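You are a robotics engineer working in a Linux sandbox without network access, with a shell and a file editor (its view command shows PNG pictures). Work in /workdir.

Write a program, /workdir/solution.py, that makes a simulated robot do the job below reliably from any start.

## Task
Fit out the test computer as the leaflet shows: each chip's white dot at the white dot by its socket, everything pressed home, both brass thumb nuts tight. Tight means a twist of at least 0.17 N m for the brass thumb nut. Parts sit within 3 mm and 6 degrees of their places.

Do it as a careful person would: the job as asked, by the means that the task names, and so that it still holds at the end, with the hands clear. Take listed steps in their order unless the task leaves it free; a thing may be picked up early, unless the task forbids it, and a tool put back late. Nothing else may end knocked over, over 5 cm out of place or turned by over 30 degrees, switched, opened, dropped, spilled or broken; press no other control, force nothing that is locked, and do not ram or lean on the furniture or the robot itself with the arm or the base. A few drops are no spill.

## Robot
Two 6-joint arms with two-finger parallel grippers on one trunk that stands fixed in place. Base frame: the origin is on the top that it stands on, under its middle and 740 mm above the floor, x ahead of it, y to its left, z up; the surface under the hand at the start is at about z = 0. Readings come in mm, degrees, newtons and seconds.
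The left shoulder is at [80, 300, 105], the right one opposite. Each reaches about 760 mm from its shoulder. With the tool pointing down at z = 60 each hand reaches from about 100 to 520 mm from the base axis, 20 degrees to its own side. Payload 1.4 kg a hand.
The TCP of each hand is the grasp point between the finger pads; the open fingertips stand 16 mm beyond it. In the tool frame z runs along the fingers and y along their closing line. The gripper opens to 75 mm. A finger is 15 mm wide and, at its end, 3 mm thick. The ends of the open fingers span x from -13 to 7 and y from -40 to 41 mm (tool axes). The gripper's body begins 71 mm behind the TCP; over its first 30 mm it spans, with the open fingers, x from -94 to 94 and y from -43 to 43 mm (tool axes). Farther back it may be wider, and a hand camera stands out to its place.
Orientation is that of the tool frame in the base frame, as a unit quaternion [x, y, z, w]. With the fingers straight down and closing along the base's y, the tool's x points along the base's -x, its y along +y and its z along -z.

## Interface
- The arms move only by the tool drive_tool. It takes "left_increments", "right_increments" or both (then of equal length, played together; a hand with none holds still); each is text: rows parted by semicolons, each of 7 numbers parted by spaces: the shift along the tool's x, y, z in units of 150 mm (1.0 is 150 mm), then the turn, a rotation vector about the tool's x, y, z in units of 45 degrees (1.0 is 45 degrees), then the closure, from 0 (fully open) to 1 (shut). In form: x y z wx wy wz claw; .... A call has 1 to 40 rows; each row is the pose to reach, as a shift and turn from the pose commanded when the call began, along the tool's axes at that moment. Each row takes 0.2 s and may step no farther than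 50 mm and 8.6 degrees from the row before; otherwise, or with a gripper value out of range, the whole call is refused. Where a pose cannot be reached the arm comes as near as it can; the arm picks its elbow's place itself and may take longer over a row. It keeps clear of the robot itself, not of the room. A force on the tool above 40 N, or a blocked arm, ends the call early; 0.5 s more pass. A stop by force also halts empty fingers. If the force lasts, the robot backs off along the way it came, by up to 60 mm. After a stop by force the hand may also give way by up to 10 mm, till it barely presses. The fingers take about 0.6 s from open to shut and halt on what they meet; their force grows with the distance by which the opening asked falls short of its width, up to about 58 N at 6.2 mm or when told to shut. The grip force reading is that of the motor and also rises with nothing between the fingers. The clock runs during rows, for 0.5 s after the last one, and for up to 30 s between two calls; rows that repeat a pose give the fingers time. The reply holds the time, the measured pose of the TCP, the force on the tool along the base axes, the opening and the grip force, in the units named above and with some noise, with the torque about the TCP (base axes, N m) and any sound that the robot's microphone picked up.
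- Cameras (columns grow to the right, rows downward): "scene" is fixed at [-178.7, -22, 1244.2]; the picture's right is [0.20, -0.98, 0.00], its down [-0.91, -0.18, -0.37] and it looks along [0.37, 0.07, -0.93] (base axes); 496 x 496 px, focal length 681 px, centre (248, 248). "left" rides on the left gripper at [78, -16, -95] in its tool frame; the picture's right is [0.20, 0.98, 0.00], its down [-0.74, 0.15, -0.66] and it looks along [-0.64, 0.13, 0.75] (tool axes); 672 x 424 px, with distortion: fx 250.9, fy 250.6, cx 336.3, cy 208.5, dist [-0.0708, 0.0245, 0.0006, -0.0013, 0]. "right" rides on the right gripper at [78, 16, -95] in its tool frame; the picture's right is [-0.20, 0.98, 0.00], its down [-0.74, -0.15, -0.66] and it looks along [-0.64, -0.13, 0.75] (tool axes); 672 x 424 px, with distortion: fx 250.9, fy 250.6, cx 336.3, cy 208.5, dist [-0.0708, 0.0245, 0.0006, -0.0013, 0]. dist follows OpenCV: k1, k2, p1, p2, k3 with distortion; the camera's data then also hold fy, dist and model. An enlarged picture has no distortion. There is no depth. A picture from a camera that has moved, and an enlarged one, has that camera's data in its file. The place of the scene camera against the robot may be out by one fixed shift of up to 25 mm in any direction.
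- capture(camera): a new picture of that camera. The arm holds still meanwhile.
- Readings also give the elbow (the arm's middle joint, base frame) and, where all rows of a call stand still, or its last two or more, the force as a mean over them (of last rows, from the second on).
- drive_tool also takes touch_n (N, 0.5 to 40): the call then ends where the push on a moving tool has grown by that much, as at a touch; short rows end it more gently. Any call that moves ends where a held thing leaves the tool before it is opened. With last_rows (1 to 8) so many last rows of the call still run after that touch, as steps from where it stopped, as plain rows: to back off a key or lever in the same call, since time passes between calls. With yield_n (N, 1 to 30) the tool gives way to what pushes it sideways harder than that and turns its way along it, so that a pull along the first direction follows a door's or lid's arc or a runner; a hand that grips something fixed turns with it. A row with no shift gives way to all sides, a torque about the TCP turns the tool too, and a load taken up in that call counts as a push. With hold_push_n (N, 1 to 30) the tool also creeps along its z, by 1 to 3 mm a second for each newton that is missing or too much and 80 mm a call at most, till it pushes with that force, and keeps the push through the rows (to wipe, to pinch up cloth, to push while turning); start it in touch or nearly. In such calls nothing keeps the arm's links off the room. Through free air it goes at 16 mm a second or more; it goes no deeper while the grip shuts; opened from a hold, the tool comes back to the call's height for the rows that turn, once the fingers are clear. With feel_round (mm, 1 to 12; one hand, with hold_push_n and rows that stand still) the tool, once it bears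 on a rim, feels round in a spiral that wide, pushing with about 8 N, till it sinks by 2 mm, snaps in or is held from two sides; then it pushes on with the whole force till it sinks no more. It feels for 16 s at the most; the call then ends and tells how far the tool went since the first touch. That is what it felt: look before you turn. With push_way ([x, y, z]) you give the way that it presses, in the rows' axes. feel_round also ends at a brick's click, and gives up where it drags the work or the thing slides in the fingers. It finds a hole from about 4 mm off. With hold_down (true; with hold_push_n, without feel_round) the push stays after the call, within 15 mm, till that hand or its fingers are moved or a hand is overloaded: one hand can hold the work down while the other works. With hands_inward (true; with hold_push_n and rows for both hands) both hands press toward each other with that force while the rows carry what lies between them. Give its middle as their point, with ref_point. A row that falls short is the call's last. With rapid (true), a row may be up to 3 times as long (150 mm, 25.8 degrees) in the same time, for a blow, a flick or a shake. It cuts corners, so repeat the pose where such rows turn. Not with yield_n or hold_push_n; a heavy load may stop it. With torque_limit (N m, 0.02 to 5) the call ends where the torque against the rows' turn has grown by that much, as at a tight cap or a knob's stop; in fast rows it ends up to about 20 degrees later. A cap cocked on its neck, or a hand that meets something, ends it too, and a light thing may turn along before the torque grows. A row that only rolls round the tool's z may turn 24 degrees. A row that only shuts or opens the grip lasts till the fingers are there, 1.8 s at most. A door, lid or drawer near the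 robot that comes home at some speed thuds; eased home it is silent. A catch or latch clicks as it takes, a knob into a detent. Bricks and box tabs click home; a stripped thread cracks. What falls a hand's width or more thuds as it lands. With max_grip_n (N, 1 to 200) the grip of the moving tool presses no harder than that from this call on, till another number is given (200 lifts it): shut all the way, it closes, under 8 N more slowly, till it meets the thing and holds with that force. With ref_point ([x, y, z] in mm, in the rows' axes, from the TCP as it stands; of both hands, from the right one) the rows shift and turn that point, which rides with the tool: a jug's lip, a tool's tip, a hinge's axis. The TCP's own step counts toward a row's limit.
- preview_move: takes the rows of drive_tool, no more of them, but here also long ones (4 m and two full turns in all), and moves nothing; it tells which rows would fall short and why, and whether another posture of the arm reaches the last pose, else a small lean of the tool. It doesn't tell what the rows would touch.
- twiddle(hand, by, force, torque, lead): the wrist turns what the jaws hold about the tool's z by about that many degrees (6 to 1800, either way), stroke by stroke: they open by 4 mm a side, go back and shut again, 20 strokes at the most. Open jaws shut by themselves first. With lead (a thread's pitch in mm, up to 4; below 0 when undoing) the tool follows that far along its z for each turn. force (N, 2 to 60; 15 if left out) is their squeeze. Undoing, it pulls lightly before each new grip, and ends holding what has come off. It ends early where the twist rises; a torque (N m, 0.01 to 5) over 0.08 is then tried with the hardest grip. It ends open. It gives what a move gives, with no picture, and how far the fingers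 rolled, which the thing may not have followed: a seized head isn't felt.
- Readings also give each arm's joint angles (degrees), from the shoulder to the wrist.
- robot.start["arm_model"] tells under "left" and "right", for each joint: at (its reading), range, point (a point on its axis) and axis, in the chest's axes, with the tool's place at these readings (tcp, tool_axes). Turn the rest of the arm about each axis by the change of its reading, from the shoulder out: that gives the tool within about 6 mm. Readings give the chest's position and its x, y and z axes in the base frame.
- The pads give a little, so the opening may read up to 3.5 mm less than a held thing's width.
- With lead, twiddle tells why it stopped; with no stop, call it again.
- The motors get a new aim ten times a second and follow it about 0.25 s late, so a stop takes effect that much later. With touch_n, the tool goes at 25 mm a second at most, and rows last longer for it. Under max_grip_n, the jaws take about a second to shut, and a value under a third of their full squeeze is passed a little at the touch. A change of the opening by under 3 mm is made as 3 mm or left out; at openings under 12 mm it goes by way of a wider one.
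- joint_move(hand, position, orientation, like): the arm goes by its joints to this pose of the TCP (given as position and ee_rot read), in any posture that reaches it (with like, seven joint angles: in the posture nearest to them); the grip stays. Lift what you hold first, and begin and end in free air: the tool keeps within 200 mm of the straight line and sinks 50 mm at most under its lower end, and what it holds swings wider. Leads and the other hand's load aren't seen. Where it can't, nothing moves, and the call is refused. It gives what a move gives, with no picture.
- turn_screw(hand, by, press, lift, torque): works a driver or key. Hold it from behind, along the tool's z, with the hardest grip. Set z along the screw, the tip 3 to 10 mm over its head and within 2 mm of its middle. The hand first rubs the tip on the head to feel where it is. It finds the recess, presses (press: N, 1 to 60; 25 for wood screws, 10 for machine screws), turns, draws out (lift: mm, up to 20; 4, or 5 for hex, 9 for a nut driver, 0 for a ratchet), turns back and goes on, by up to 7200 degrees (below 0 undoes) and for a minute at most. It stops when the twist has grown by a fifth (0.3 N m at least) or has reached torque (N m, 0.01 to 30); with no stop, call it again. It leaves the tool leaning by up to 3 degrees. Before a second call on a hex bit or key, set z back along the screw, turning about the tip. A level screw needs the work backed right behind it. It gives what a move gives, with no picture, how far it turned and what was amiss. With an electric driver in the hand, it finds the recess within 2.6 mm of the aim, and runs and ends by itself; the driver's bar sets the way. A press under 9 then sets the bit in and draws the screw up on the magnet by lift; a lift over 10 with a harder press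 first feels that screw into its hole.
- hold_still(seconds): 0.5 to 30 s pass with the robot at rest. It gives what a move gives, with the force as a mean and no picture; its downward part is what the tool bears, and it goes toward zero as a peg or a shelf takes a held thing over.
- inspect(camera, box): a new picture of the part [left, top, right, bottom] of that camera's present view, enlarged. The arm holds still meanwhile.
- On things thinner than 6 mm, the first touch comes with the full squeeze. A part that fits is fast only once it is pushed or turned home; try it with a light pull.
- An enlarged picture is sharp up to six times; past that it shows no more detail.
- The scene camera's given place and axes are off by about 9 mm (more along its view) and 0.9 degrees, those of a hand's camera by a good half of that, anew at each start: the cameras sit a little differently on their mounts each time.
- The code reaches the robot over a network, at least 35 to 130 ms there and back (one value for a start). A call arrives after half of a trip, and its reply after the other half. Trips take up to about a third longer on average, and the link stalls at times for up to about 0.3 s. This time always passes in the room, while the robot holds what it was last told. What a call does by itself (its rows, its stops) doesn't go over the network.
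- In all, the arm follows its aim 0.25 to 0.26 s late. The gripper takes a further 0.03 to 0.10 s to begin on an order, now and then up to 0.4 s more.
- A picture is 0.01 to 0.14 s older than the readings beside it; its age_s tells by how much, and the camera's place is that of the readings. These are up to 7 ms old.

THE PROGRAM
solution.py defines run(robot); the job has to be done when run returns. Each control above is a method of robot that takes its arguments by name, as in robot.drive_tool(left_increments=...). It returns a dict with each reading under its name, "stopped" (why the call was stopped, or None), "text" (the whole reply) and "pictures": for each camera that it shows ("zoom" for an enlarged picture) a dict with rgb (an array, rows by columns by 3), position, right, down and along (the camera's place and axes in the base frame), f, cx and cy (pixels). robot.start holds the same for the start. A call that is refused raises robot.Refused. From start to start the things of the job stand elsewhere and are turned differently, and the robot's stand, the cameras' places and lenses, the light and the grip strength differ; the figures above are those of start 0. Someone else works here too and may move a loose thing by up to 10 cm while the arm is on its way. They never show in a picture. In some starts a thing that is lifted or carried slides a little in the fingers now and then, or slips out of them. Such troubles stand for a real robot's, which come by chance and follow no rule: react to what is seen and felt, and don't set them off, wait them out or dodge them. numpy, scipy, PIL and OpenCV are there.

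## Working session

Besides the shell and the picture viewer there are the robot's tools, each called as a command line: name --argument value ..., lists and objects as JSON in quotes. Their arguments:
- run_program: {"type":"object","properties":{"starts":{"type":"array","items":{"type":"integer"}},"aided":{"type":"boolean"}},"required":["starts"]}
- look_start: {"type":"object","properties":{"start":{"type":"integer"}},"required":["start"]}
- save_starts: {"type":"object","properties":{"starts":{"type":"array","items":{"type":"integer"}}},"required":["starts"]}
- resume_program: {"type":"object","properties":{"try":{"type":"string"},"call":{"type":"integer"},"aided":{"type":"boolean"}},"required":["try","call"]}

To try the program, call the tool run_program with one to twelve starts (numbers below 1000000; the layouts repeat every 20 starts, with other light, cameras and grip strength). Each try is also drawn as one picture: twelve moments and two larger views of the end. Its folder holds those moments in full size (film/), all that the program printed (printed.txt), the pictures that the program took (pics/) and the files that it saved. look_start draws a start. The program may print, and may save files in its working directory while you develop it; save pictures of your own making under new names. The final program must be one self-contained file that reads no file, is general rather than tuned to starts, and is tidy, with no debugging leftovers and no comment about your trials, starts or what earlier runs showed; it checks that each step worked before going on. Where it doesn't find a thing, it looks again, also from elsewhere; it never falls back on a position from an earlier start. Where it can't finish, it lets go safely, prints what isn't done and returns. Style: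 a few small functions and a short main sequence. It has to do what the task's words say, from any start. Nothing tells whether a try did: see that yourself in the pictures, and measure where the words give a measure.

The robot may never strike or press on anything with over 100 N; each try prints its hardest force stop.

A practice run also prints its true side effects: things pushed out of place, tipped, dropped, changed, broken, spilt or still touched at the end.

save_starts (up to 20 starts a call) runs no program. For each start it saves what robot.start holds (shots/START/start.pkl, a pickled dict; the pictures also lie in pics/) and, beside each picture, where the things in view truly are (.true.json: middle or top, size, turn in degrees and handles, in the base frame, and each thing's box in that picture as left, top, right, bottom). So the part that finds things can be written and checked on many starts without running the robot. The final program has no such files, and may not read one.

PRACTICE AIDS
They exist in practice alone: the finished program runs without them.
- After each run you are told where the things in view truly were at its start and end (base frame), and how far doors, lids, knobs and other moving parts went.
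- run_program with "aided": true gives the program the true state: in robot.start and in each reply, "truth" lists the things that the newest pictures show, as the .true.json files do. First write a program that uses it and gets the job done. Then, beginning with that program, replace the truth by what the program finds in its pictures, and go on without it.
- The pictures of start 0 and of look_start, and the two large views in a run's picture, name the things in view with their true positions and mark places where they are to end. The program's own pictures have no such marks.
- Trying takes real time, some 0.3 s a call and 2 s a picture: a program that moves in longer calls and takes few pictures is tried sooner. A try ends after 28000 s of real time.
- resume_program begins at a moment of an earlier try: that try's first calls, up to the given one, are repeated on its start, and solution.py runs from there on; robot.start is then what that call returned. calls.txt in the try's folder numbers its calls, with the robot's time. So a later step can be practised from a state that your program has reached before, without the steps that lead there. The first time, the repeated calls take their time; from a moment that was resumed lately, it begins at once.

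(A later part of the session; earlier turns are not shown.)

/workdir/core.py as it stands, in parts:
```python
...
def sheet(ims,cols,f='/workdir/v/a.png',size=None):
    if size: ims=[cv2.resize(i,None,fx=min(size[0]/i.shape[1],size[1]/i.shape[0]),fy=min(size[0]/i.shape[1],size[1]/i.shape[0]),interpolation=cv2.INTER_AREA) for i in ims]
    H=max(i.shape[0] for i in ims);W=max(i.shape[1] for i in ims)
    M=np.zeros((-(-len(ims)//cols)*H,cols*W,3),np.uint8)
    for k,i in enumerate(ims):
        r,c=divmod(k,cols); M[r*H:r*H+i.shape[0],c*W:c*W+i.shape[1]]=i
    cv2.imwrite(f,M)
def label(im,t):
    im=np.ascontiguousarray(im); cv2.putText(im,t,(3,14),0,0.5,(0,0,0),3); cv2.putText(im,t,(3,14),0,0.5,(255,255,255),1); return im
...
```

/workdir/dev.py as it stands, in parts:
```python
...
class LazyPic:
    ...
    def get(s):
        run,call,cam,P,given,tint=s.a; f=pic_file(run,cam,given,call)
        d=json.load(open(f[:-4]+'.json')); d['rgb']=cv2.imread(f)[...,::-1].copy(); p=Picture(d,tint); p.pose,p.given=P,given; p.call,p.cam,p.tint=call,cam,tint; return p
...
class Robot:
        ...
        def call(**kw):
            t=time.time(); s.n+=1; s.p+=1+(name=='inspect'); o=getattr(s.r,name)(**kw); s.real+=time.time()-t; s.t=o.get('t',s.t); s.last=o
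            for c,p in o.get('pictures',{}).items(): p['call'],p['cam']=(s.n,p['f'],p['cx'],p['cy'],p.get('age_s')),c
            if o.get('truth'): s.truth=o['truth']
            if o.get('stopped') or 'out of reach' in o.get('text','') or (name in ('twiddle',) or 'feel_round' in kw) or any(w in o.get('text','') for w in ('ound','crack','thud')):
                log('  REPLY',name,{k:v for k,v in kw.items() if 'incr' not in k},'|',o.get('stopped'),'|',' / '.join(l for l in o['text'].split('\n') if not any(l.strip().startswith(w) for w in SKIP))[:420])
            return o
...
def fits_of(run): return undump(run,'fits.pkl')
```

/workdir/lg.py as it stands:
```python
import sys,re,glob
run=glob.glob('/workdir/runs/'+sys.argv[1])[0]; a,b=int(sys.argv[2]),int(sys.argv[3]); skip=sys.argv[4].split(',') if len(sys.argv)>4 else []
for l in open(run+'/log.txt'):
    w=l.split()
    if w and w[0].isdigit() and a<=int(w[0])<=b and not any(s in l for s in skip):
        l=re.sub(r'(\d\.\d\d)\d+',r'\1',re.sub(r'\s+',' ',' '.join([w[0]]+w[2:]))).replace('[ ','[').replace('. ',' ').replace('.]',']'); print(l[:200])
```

```bash
cd /workdir && python lg.py 086_start216 965 1010 | grep -v "search BOARD\|find_stock\|fit_holder" | sed 's/array//g;s/np.float64//g' | cut -c1-200 | head -50; echo; python lg.py 076_start116 886 900 | sed 's/array//g;s/np.float64//g' | cut -c1-200 | head -12; grep -o "card clamp bar middle[^;]*" runs/076_start116/*.txt | head
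```

```text
967 fit#561 sight BOARD 0.78 n=339 [0.2 0.2 -0.5 0.2 -0.1 -0.1] 0.1s
969 fit#562 sight BOARD 0.86 n=312 [-0.8 -0.4 0.1 0 -0.1 -0 ] 0.1s
969 fit#563 seated 14
969 seen at seat 0.81 0.18 0.58 [0.01 -0.21 0.11 -0.08 0.37 -0.14]
969 CHECKPOINT
969 STEP 15 clamp bar
969 MOVE clamp bar left True grip 3.76 [448.41 -9.05 12.39 -0.1 -0.28 -92.13] [-77.54 90.54] tilt -29.99 [-3.24 0 18.86]
975 fit#564 sight clamp bar 0.29 n=406 [-14.8 5 -1.6 0.1 -0 0.9] 0.6s
975 TROUBLE Lost('the clamp bar is not where it was')
979 LOOKOUT left [60 25 60 83 110 -100]
982 LOOKOUT left [80 0 90 83 110 -100]
986 LOOKOUT left [40 0 90 83 110 -100]
989 LOOKOUT left [40 25 60 83 70 100]
992 LOOKOUT left [60 25 60 83 70 100]
995 LOOKOUT left [20 25 60 83 90 0]
997 LOOKOUT left [20 -15 120 60 70 100]
999 LOOKOUT left [60 25 60 60 90 100]
1002 LOOKOUT left [20 0 90 83 110 -100]
1004 LOOKOUT left [80 25 60 83 70 100]
1005 candidate 0.17 [151.21 -335.55 3.9 ] -1
1008 LOOKOUT left [60 0 90 83 110 -100]

886 fit#543 sight BOARD 0.79 n=331 [-0.2 0.5 0.1 0.1 -0.2 -0 ] 0.1s
888 fit#544 sight BOARD 0.88 n=426 [0.7 1.1 0.8 0.4 -0.1 -0.2] 0.1s
888 fit#545 seated 14
888 seen at seat 0.92 0.26 0.89 [-0.06 -0.13 0.13 -0.08 0.71 -0.12]
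888 CHECKPOINT
888 STEP 15 clamp bar
888 MOVE clamp bar left True grip 3.79 [485.7 40.37 0.54 -0.19 0.25 -91.62] [-120.67 34.71] tilt -29.99 [-3.24 0 18.86]
894 fit#546 sight clamp bar 0.14 n=660 [24.1 -0 1.7 -0 -0 0.7] 0.6s
894 TROUBLE Lost('the clamp bar is not where it was')
898 LOOKOUT left [40 25 60 83 90 0]
899 fit#547 search BOARD 0.72 n=461 [-0.9 3.4 -2 0.3 0.2 -0.4] 0.4s
900 LOOKOUT left [60 25 60 83 110 -100]
```

```bash
cd /workdir && python - <<'E'
from dev import *
F=fits_of('/workdir/runs/086_start216')
idx=[i for i,d in enumerate(F) if d['name']=='BOARD' and d['by']=='sight' and d['pic'].call and 640<d['pic'].call[0]<980]
idx=[idx[int(k)] for k in np.linspace(0,len(idx)-1,18)]+[564]
idx+=[i for i,d in enumerate(F) if d['name']=='BOARD' and d['pic'].call and d['pic'].call[0]>980][:5]
ims=[label(cv2.resize(F[i]['pic'].get().rgb[...,::-1],(330,208),interpolation=cv2.INTER_AREA),f"#{i} c{F[i]['pic'].call[0]}") for i in idx]
sheet(ims,6)
E
python lg.py 086_start216 885 962 | grep -v "held \|see_held" | sed 's/array//g;s/np.float64//g' | cut -c1-200 | head -40
```

```text
887 fit#513 sight BOARD 0.67 n=459 [1.1 -1 -0.1 0.1 -0.2 -0.1] 0.2s
889 fit#514 sight BOARD 0.76 n=311 [-0.2 -0.1 -0.2 0.4 0.1 -0.1] 0.1s
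889 fit#515 seated 13
889 seen at seat 0.81 -0.18 0.86 [0.16 0.15 -0.37 0.22 0.44 -0.21]
889 CHECKPOINT
889 STEP 14 blue card
889 MOVE blue card right True grip 3.80 [326.1 -196.77 7.48 0.94 -0.88 -85.9 ] [18.78 278.74] tilt -29.99 [3.24 -0 67.36]
892 fit#516 sight RACK 0.91 n=311 [-0.4 1.3 -2.3 -0.3 0.1 0.3] 0.1s
894 fit#517 sight RACK 0.77 n=519 [-0.6 0 -0.6 -0 -0.1 -0 ] 0.5s
899 fit#518 sight RACK 0.69 n=592 [-0.2 -0.1 0.1 0 0 -0 ] 0.6s
900 gripped [0.43 0 1.55 -0 -0.25 -0 ] 0.6
902 fit#519 stays RACK 0.88 n=616 [-0 0.3 0.8 -0.1 0.4 -0 ] 0.1s
907 SHOWN 0.88 0.88 [0.58 -0.14 -0.02 0.17 -0.4 -0.2 ]
907 fit#522 joint 0.89 n=253
907 fit#523 joint 0.89 n=253
909 fit#524 sight BOARD 0.79 n=383 [-0.5 1.3 -1.3 0.4 0 0.1] 0.1s
909 miss [-4.36 2.21 -9.81 0.5 0.28 0.73] in hand [0.07 0.01 -0.16 0.02 -0.13 0.1 ]
914 fit#527 sight BOARD 0.77 n=382 [0.8 -0.9 -0.8 -0.1 0.1 -0.1] 0.1s
914 miss [1.94 -1.42 -3.78 -0.28 -0.05 -0.23] in hand [-0.03 -0.12 -0.22 0 -0.03 0.06]
919 fit#530 sight BOARD 0.78 n=365 [-0.1 -0.3 -0.2 -0.1 -0 0 ] 0.1s
919 miss [-0.27 -1.23 -3.91 -0.32 0.22 -0.07] in hand [-0.08 0.05 -0.1 -0.04 -0.05 0.18]
924 fit#533 sight BOARD 0.77 n=403 [0.3 -0.3 -0 -0 -0.1 -0.1] 0.1s
924 miss [-0.26 0.26 -3.83 -0.23 0.35 -0.15] in hand [-0.03 0.07 -0.15 0.01 -0.05 0.17]
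929 fit#536 sight BOARD 0.81 n=393 [-0.5 0.6 -0.4 0.2 0.2 0.1] 0.1s
929 miss [-0.95 -0.42 -4.28 -0.19 0.73 0.14] in hand [-0.11 -0.16 -0.12 -0.09 0.02 0.13]
934 fit#539 sight BOARD 0.78 n=363 [0.2 -0.3 0.4 -0.1 -0.2 -0 ] 0.1s
934 miss [-0.38 -0.3 -3.85 -0.3 0.42 -0.1 ] in hand [-0.09 -0.16 -0.15 -0.09 0 0.14]
938 fit#542 sight BOARD 0.75 n=347 [-1.8 1.1 0.3 0 0.1 0.1] 0.1s
938 pushed 26 -3.49 0.20 [15.41 3.96 -4.32 0.9 -2.32 -0.02] [-0.5 -1.7 4.7]
944 SHOWN 0.96 0.89 [0.84 -0.11 -0.17 0.08 0.6 -0.06]
944 fit#547 joint 0.96 n=257
944 fit#548 joint 0.96 n=257
946 fit#549 sight BOARD 0.81 n=454 [-0.5 1.3 -2.1 0.6 0.1 0.3] 0.1s
946 miss [-3.23 3.38 -13.97 0.92 0.43 0.88] in hand [0.09 0.11 0.15 -0.21 -0.12 0.2 ]
951 fit#552 sight BOARD 0.77 n=406 [1.3 -0.8 -0 0 0 -0.3] 0.1s
951 miss [3.21 0.53 3.5 0.22 -0.14 -0.31] in hand [0.17 0.09 0.1 -0.13 -0.12 0.08]
956 fit#555 sight BOARD 0.76 n=373 [-0.1 -0.5 0.5 -0.2 -0 -0.1] 0.1s
956 miss [0.38 0.03 2.36 -0.04 -0.17 0 ] in hand [0.16 0.15 0.12 -0.13 -0.13 0.1 ]
959 REPLY drive_tool {} | stopped in row 16 (right hand): the force on the tool passed its limit at 40 N (the readings are from after the stop); the commanded pose is now the measured one | right join
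```

View /workdir/v/a.png

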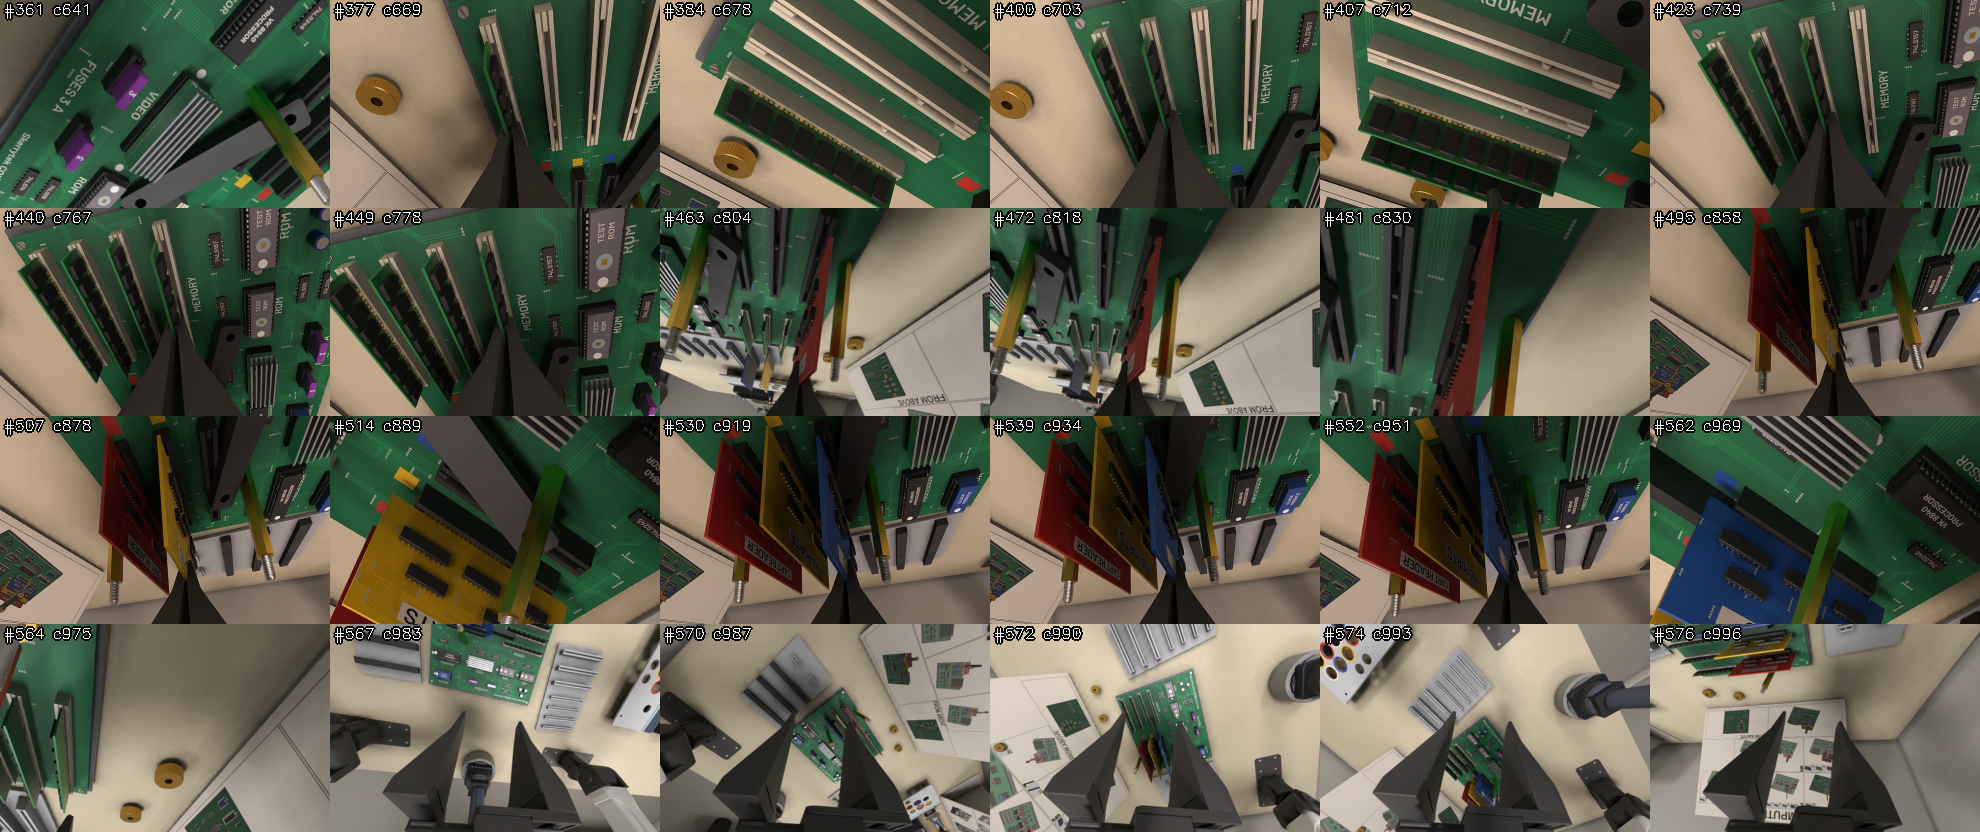

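```bash
cd /workdir && wc -l src/*.py && cat src/g_survey.py
```

```text
   118 src/a_geom.py
   145 src/b_models.py
   257 src/c_vision.py
   236 src/d_arm.py
   134 src/e_plan.py
   186 src/f_cell.py
   265 src/g_survey.py
   420 src/h_handle.py
   262 src/i_seat.py
   164 src/j_main.py
  2187 total


# ---------------------------------------------------------------- finding things

AREA = np.array([(u, v, 0) for u in range(-385, 386, 35) for v in range(-370, 191, 35)])
LOOKOUTS = np.array([(swing, *bend, pitch, yaw, roll) for swing, bend, pitch, yaw, roll in itertools.product(
    range(-140, 141, 20), ((-20, 85), (-15, 120), (0, 90), (15, 90), (25, 60), (35, 60)), (35, 60, 83), (70, 90, 110), (-100, -50, 0, 50, 100))])


def fitted_as(part):
    return FUSE if part.kind is LYING_FUSE else part.kind


def missing(cell):
    """The holders and kinds of parts that are yet to be found."""
    wanted = Counter(kind for kind, _ in SEATS) - Counter(map(fitted_as, cell.parts))
    return [shape for shape in (TRAY, RACK) if all(holder.shape is not shape for holder in cell.holders)] + list(wanted.elements())


def in_view(arm, cameras, points):
    """For each camera pose and point, from 0 to 1: how well the point shows past the fingers."""
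    offsets = points - cameras[:, None, :3, 3]
    x, y, z = np.moveaxis(offsets @ cameras[:, :3, :3], -1, 0)
    distance, (wide, high) = norm(offsets, axis=2), arm.lens.centre / arm.lens.f * 0.9
    shown = (abs(x) < wide * z) & (abs(y) < high * z) & ((y < -0.15 * z) | (abs(x) > 0.8 * z))
    return shown * np.clip((520 - distance) / 120, 0, 1) * np.clip(-offsets[..., 2] / distance / 0.2 - 2.8, 0, 1)


def resting(relief, part, eye):
    """The poses along the line of sight in which a part would rest on what is there, the nearest to this one first."""
    ray = part.pose[:3, 3] - eye
    shifts = np.outer(np.arange(-25, 25, 0.25), ray / -ray[2])
    sunk = np.r_[False, relief.intrusion(carry(part.pose, part.kind.skin) + shifts[1:, None], 0) > 0.3, True]
    return [pose(shift) @ part.pose for shift in sorted(shifts[np.diff(sunk.astype(int)) > 0], key=norm)]


def alone(relief, part):
    """Whether a part lies on the table, with nothing beside it that it could lean on."""
    return part.pose[2, 3] < 1 and relief.intrusion(carry(raised(part.pose, -part.pose[2, 3]), part.kind.skin), 1) <= MARGINS[1] + 2


def admit(cell, part):
    """Adds a part to the known ones, if such a one is missing and there is room for it."""
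    if fitted_as(part) in missing(cell) and all(within(part, other, (0.5, 0.5, -1)).mean() < 0.1 for other in cell.parts):
        log("FOUND", part.kind.name, "stock" if part.holder else "loose", gap(np.eye(4), inv(part.holder.pose) @ part.pose if part.holder else part.pose))
        cell.parts.append(part)


def middle_of(kind):
    return pose(kind.shape.bounds[0].mean(0))


def in_full_view(arm, picture, part):
    pixels = picture.pixels(carry(part.pose, part.kind.skin))
    return np.mean(picture.holds(pixels) & (cast(picture, pixels, arm.hand(picture))[2] < 0)) > 0.93


def fit_holder(cell, arm, holder, doubt):
    picture = arm.look(corners_of(holder, 3 * doubt))
    found = fit(picture, [holder, Thing(COVER[holder.shape], holder.pose)], arm.hand(picture) + cell.things(holder),
                (doubt, doubt, 0.5, 0.3, 0.3, doubt * 0.6), tries=10, enough=0.8)
    return picture, found


def find_holder(cell, arm, holder, least):
    _, found = fit_holder(cell, arm, holder, 7)
    if found.score > least and found.count > 150:
        cell.shift(holder, found.motion)
        cell.holders.append(holder)


def find_stock(cell, arm, holder, least):
    """Looks for the missing parts in the places that this holder has for them."""
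    picture, found = fit_holder(cell, arm, holder, 3)
    if found.score < 0.65 or found.count < 100:
        return
    picture.pose = cell.shift(holder, found.motion) @ inv(found.motion) @ picture.pose
    others, wanted = arm.hand(picture) + cell.things(), missing(cell)
    guesses = [Part(kind, holder.pose @ place, holder) for kind, place in STOCK[holder.shape] if kind in wanted]
    fits = [(fit(picture, [part], others, PLAY[holder.shape]), part) for part in guesses if in_full_view(arm, picture, part)]
    for found, part in sorted(fits, key=lambda pair: -pair[0].score):
        part.pose = found.motion @ part.pose
        if found.score > least and found.count > 40 and right_colour(picture, part, arm.hand(picture) + cell.things()):
            log("score", part.kind.name, found.score, found.count)
            admit(cell, part)


def fit_loose(cell, arm, picture, part, guesses):
    """Gives the part the pose that fits best, from guesses with their doubt and its frame, either way round.
    Where they fit nearly as well, one that lies level goes first.

    Tells the score, and by how much the other way round falls short of it."""
    others, middle, ways = arm.hand(picture) + cell.things(part), middle_of(part.kind), []
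    for turn in (0, 180) if part.kind in (LYING_FUSE, *CHIPS) else (0,):
        fits = []
        for guess, doubt, frame in guesses:
            guess = guess @ middle @ flat(0, 0, 0, turn) @ inv(middle)
            found = fit(picture, [Thing(part.shape, guess)], others, doubt, frame, 8, 0.85)
            fits.append((found.score * (found.count > 25), found.motion @ guess, 0.12 * (doubt[3] < 1)))
        ways.append(max(fits, key=lambda way: way[0] + way[2]))
    score, part.pose, _ = max(ways, key=lambda way: way[0] + way[2])
    log("score", part.kind.name, [round(way[0], 2) for way in ways], gap(np.eye(4), part.pose))
    return score * right_colour(picture, part, others), abs(ways[0][0] - (ways[1][0] if ways[1:] else 0))


def find_loose(cell, arm, part, least):
    """Looks closely at a place where a part may lie: flat on the table, else on or against another thing."""
    picture, relief, middle = arm.look(corners_of(part, 15)), Relief(cell.things()), middle_of(part.kind)
    span, part.seen_from = 0.6 * np.ptp(part.kind.skin, axis=0).max() + 15, picture.pose[:3, 3]
    _, part.pose = next(spot(picture, part.shape, part.pose @ flat(*middle[:2, 3]), span, 0.7), (0, part.pose))
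    if in_full_view(arm, picture, part):
        cell.glimpses += [(part.seen_from, part.pose @ middle)] * (part.kind is LYING_FUSE)
        guesses = [(guess, (3, 3, 3, *[0.5 if alone(relief, Part(part.kind, guess)) else 12] * 2, 6), guess @ middle)
                   for guess in resting(relief, part, part.seen_from)[:3]]
        if fit_loose(cell, arm, picture, part, guesses)[0] > least - 0.2:
            part.pose = resting(relief, part, part.seen_from)[0]
            admit(cell, part)


def parallax(part, eyes):
    """The sine of the angle between the first line of sight to a part and those from these places."""
    first, rays = part.seen_from - part.pose[:3, 3], eyes - part.pose[:3, 3]
    return norm(np.cross(first, rays), axis=-1) / norm(first) / norm(rays, axis=-1)


def confirm(cell, arm, part, least):
    """A second look at a loose part, from elsewhere, tells how far off along the first line of sight it lies."""
    picture, middle, relief = arm.look(corners_of(part, 15)), middle_of(part.kind), Relief(cell.things(part))
    if not in_full_view(arm, picture, part):
        return
    centre, level = (part.pose @ middle)[:3, 3], alone(relief, part)
    lying = resting(relief, Part(part.kind, flat(*centre, heading(part.pose[:, 0])) @ inv(middle)), part.seen_from)[0]
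    frame = pose(centre, Rotation.align_vectors([part.seen_from - centre], [(0, 0, 1)])[0].as_rotvec(degrees=True))
    guesses = [(lying, (4, 4, 2, 0.5, 0.5, 4), lying @ middle)] + [(part.pose, (1.5, 1.5, 7, 8, 8, 8), frame)] * (not level)
    score, lead = fit_loose(cell, arm, picture, part, guesses)
    if score < least - 0.25:
        log("DROPPED", part.kind.name)
        cell.parts.remove(part)
        return
    rest = resting(relief, part, picture.pose[:3, 3])[0]
    if level or part.pose[2, 3] < 0 or abs(part.pose[2, 3] - rest[2, 3]) < (4.5 if part.pose[2, 2] > 0.999 else 2.5):
        part.pose = rest
    part.seen_from = None if lead > 0.1 else picture.pose[:3, 3]
    log("CONFIRMED", part.kind.name, level, gap(np.eye(4), part.pose))


def candidates(cell, arm, picture, shape, turn):
    """Likely places on the table that no known thing accounts for."""
    screens = arm.hand(picture) + [Thing(ROOM, cell.board.pose), Thing(STANDS, np.eye(4))]
    screens += [part for part in cell.parts if part.shape is shape]
    for score, place in itertools.islice(spot(picture, shape, cell.board.pose @ flat(0, -90), 480, 2, turn), 30):
        middle = carry(place, shape.bounds[0].mean(0))
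        near = norm(carry(cell.board.pose, AREA) - middle, axis=1).min() < 35 and norm(middle - picture.pose[:3, 3]) < 520
        _, paint, (seen,) = cast(picture, picture.pixels(middle[None]), screens + cell.things(*screens))
        on_top = seen >= len(screens) and score > 0.3 and likeness(np.log(paint[0, :3] + DARK), shape.paints[0]) < 0.3
        if score > 0.15 and near and (seen < 0 or on_top):
            log("candidate", score, middle, seen)
            yield place


def unsure(cell):
    return [part for part in cell.parts if part.seen_from is not None]


def lacking(cell):
    """The known holders that may hold a missing part."""
    return [holder for holder in cell.holders if any(kind in missing(cell) for kind, _ in STOCK[holder.shape])]


def relocate_board(cell, arm, picture):
    """Looks for the board in this picture, round where it was. Tells whether it is found."""
    score, place = find_board(picture, arm.hand(picture), cell.board.pose[:2, 3], 220, (4, 4, 2, 0.6, 0.6, 4))
    if score > 0.45:
        cell.shift(cell.board, place @ inv(cell.board.pose))
    return score > 0.45


def search(cell, arm, least):
    """Looks for all that is missing in the present view; a fit has to have about the least score."""
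    picture = arm.view([0, 0, *map(int, arm.lens.size)])
    found = fit(picture, [cell.board], arm.hand(picture) + cell.things(cell.board), (2, 2, 2, 0.7, 0.7, 0.7), picture.pose, 4)
    if found.score > 0.5 and found.count > 60:
        arm.drift, picture.pose = inv(found.motion) @ arm.drift, inv(found.motion) @ picture.pose
    elif found.score < 0.3 and found.count > 200:
        relocate_board(cell, arm, picture)
    for shape in (RACK, TRAY):
        for place in itertools.islice(candidates(cell, arm, picture, shape, 45), 3 * (shape in missing(cell))):
            if shape in missing(cell):
                find_holder(cell, arm, Thing(shape, place), least)
    for holder in cell.holders:
        shown = in_view(arm, picture.pose[None], carry(holder.pose, holder.shape.points[::20])).mean()
        if shown > 0.3:
            find_stock(cell, arm, holder, least)
        if shown > 0.7:
            cell.searched.add(holder.shape)
    for part in unsure(cell):
        if in_view(arm, picture.pose[None], part.pose[None, :3, 3]) > 0.7 and parallax(part, picture.pose[:3, 3]) > 0.3:
            confirm(cell, arm, part, least)
    for part in cell.dropped:
        if fitted_as(part) in missing(cell) and in_view(arm, picture.pose[None], part.pose[None, :3, 3]) > 0.7:
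            find_loose(cell, arm, Part(part.kind, part.pose), least)
    for kind in (BAR, SINK, NUT, FUSE, *CHIPS * (TRAY in cell.searched)):
        loose = LYING_FUSE if kind is FUSE else kind
        for place in itertools.islice(candidates(cell, arm, picture, loose.shape, 90), 3 * (kind in missing(cell))):
            if kind in missing(cell):
                find_loose(cell, arm, Part(loose, place), least)


def survey(cell, enough, around):
    """Looks over the table from one place after another, first around this point, till enough() holds."""
    points = carry(cell.board.pose, AREA)
    need = 0.1 + np.exp(-(norm(points - around, axis=1) / 250) ** 2)
    lookouts = list(itertools.product(cell.arms, LOOKOUTS))
    cameras = np.concatenate([arm.forward(LOOKOUTS) @ arm.mount for arm in cell.arms])
    views, eyes, fresh = in_view(cell.arms[0], cameras, points), cameras[:, :3, 3], np.ones(len(cameras))
    for count in range(20):
        if enough() and not unsure(cell):
            return
        focus = sum(0.8 ** count * (norm(points - holder.pose[:3, 3], axis=1) < 100) for holder in lacking(cell))
        merit = views @ (need + focus) * (not enough())
        for part in unsure(cell):
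            shown = in_view(cell.arms[0], cameras, corners_of(part, 15)).min(1) * np.clip(parallax(part, eyes) / 0.15 - 2, 0, 1)
            merit += shown * 2000 / norm(eyes - part.pose[:3, 3], axis=1)
        merit *= fresh * np.repeat((1, 0.7) if cell.active.side == "right" else (1, 0.4), len(LOOKOUTS))
        relief = cell.relief()
        best = next(k for k in np.argsort(-merit) if intrusion(lookouts[k][0], lookouts[k][1][None], relief, OPENING, wide=True)[0] == 0)
        arm, joints = lookouts[best]
        fresh *= 1 - np.exp(-(norm(eyes - eyes[best], axis=1) / 30) ** 2)
        cell.take_up(arm)
        if cell.try_travel(arm, joints):
            log("LOOKOUT", arm.side, joints)
            search(cell, arm, max(0.8 - 0.02 * count, 0.6))
            need *= 1 - 0.75 * views[best]


def fallen(cell, part):
    """A part as it would lie, had it fallen straight down."""
    kind, spot_below = LYING_FUSE if part.kind is FUSE else part.kind, flat(*part.pose[:2, 3], 0, heading(part.pose[:, 0]))
    return Part(kind, raised(spot_below, Relief(cell.things()).intrusion(carry(spot_below, kind.skin), 0)))


def glimpsed(cell):
    """Where a thing of a fuse's colour has been seen again and again without being made out, and the way across it; else None."""
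    if len(cell.glimpses) < 3:
        return None
    eyes, places = (np.array(column) for column in zip(*cell.glimpses))
    rays, heights = places[:, :3, 3] - eyes, np.arange(3, 30)[:, None, None]
    spots = eyes + rays / rays[:, 2:] * (heights - eyes[:, 2:])
    votes = np.exp(-(norm(spots[:, :, None] - spots[:, None], axis=3) / 6) ** 2 - (heights / 100) ** 2)
    level, best = np.unravel_index(votes.sum(2).argmax(), votes.shape[:2])
    weights = votes[level, best]
    if weights.sum() < 2.1:
        return None
    yaw = np.angle(weights @ (places[:, 0, 0] + 1j * places[:, 1, 0]) ** 2, deg=True) / 2
    return flat(*np.average(spots[level], 0, weights), yaw)


def look_for(cell, gone, around):
    """Forgets where a thing was, with all that was in it, and finds whatever is missing."""
    cell.parts = [part for part in cell.parts if gone is None or gone not in (part, part.holder)]
    cell.holders = [holder for holder in cell.holders if holder is not gone]
    cell.dropped = [fallen(cell, gone)] if isinstance(gone, Part) and gone.arm and gone.kind not in (MEMORY, *CARDS) else []
    if FUSE in missing(cell) and glimpsed(cell) is not None:
        topple(cell, glimpsed(cell))
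    survey(cell, lambda: not missing(cell), around)
```

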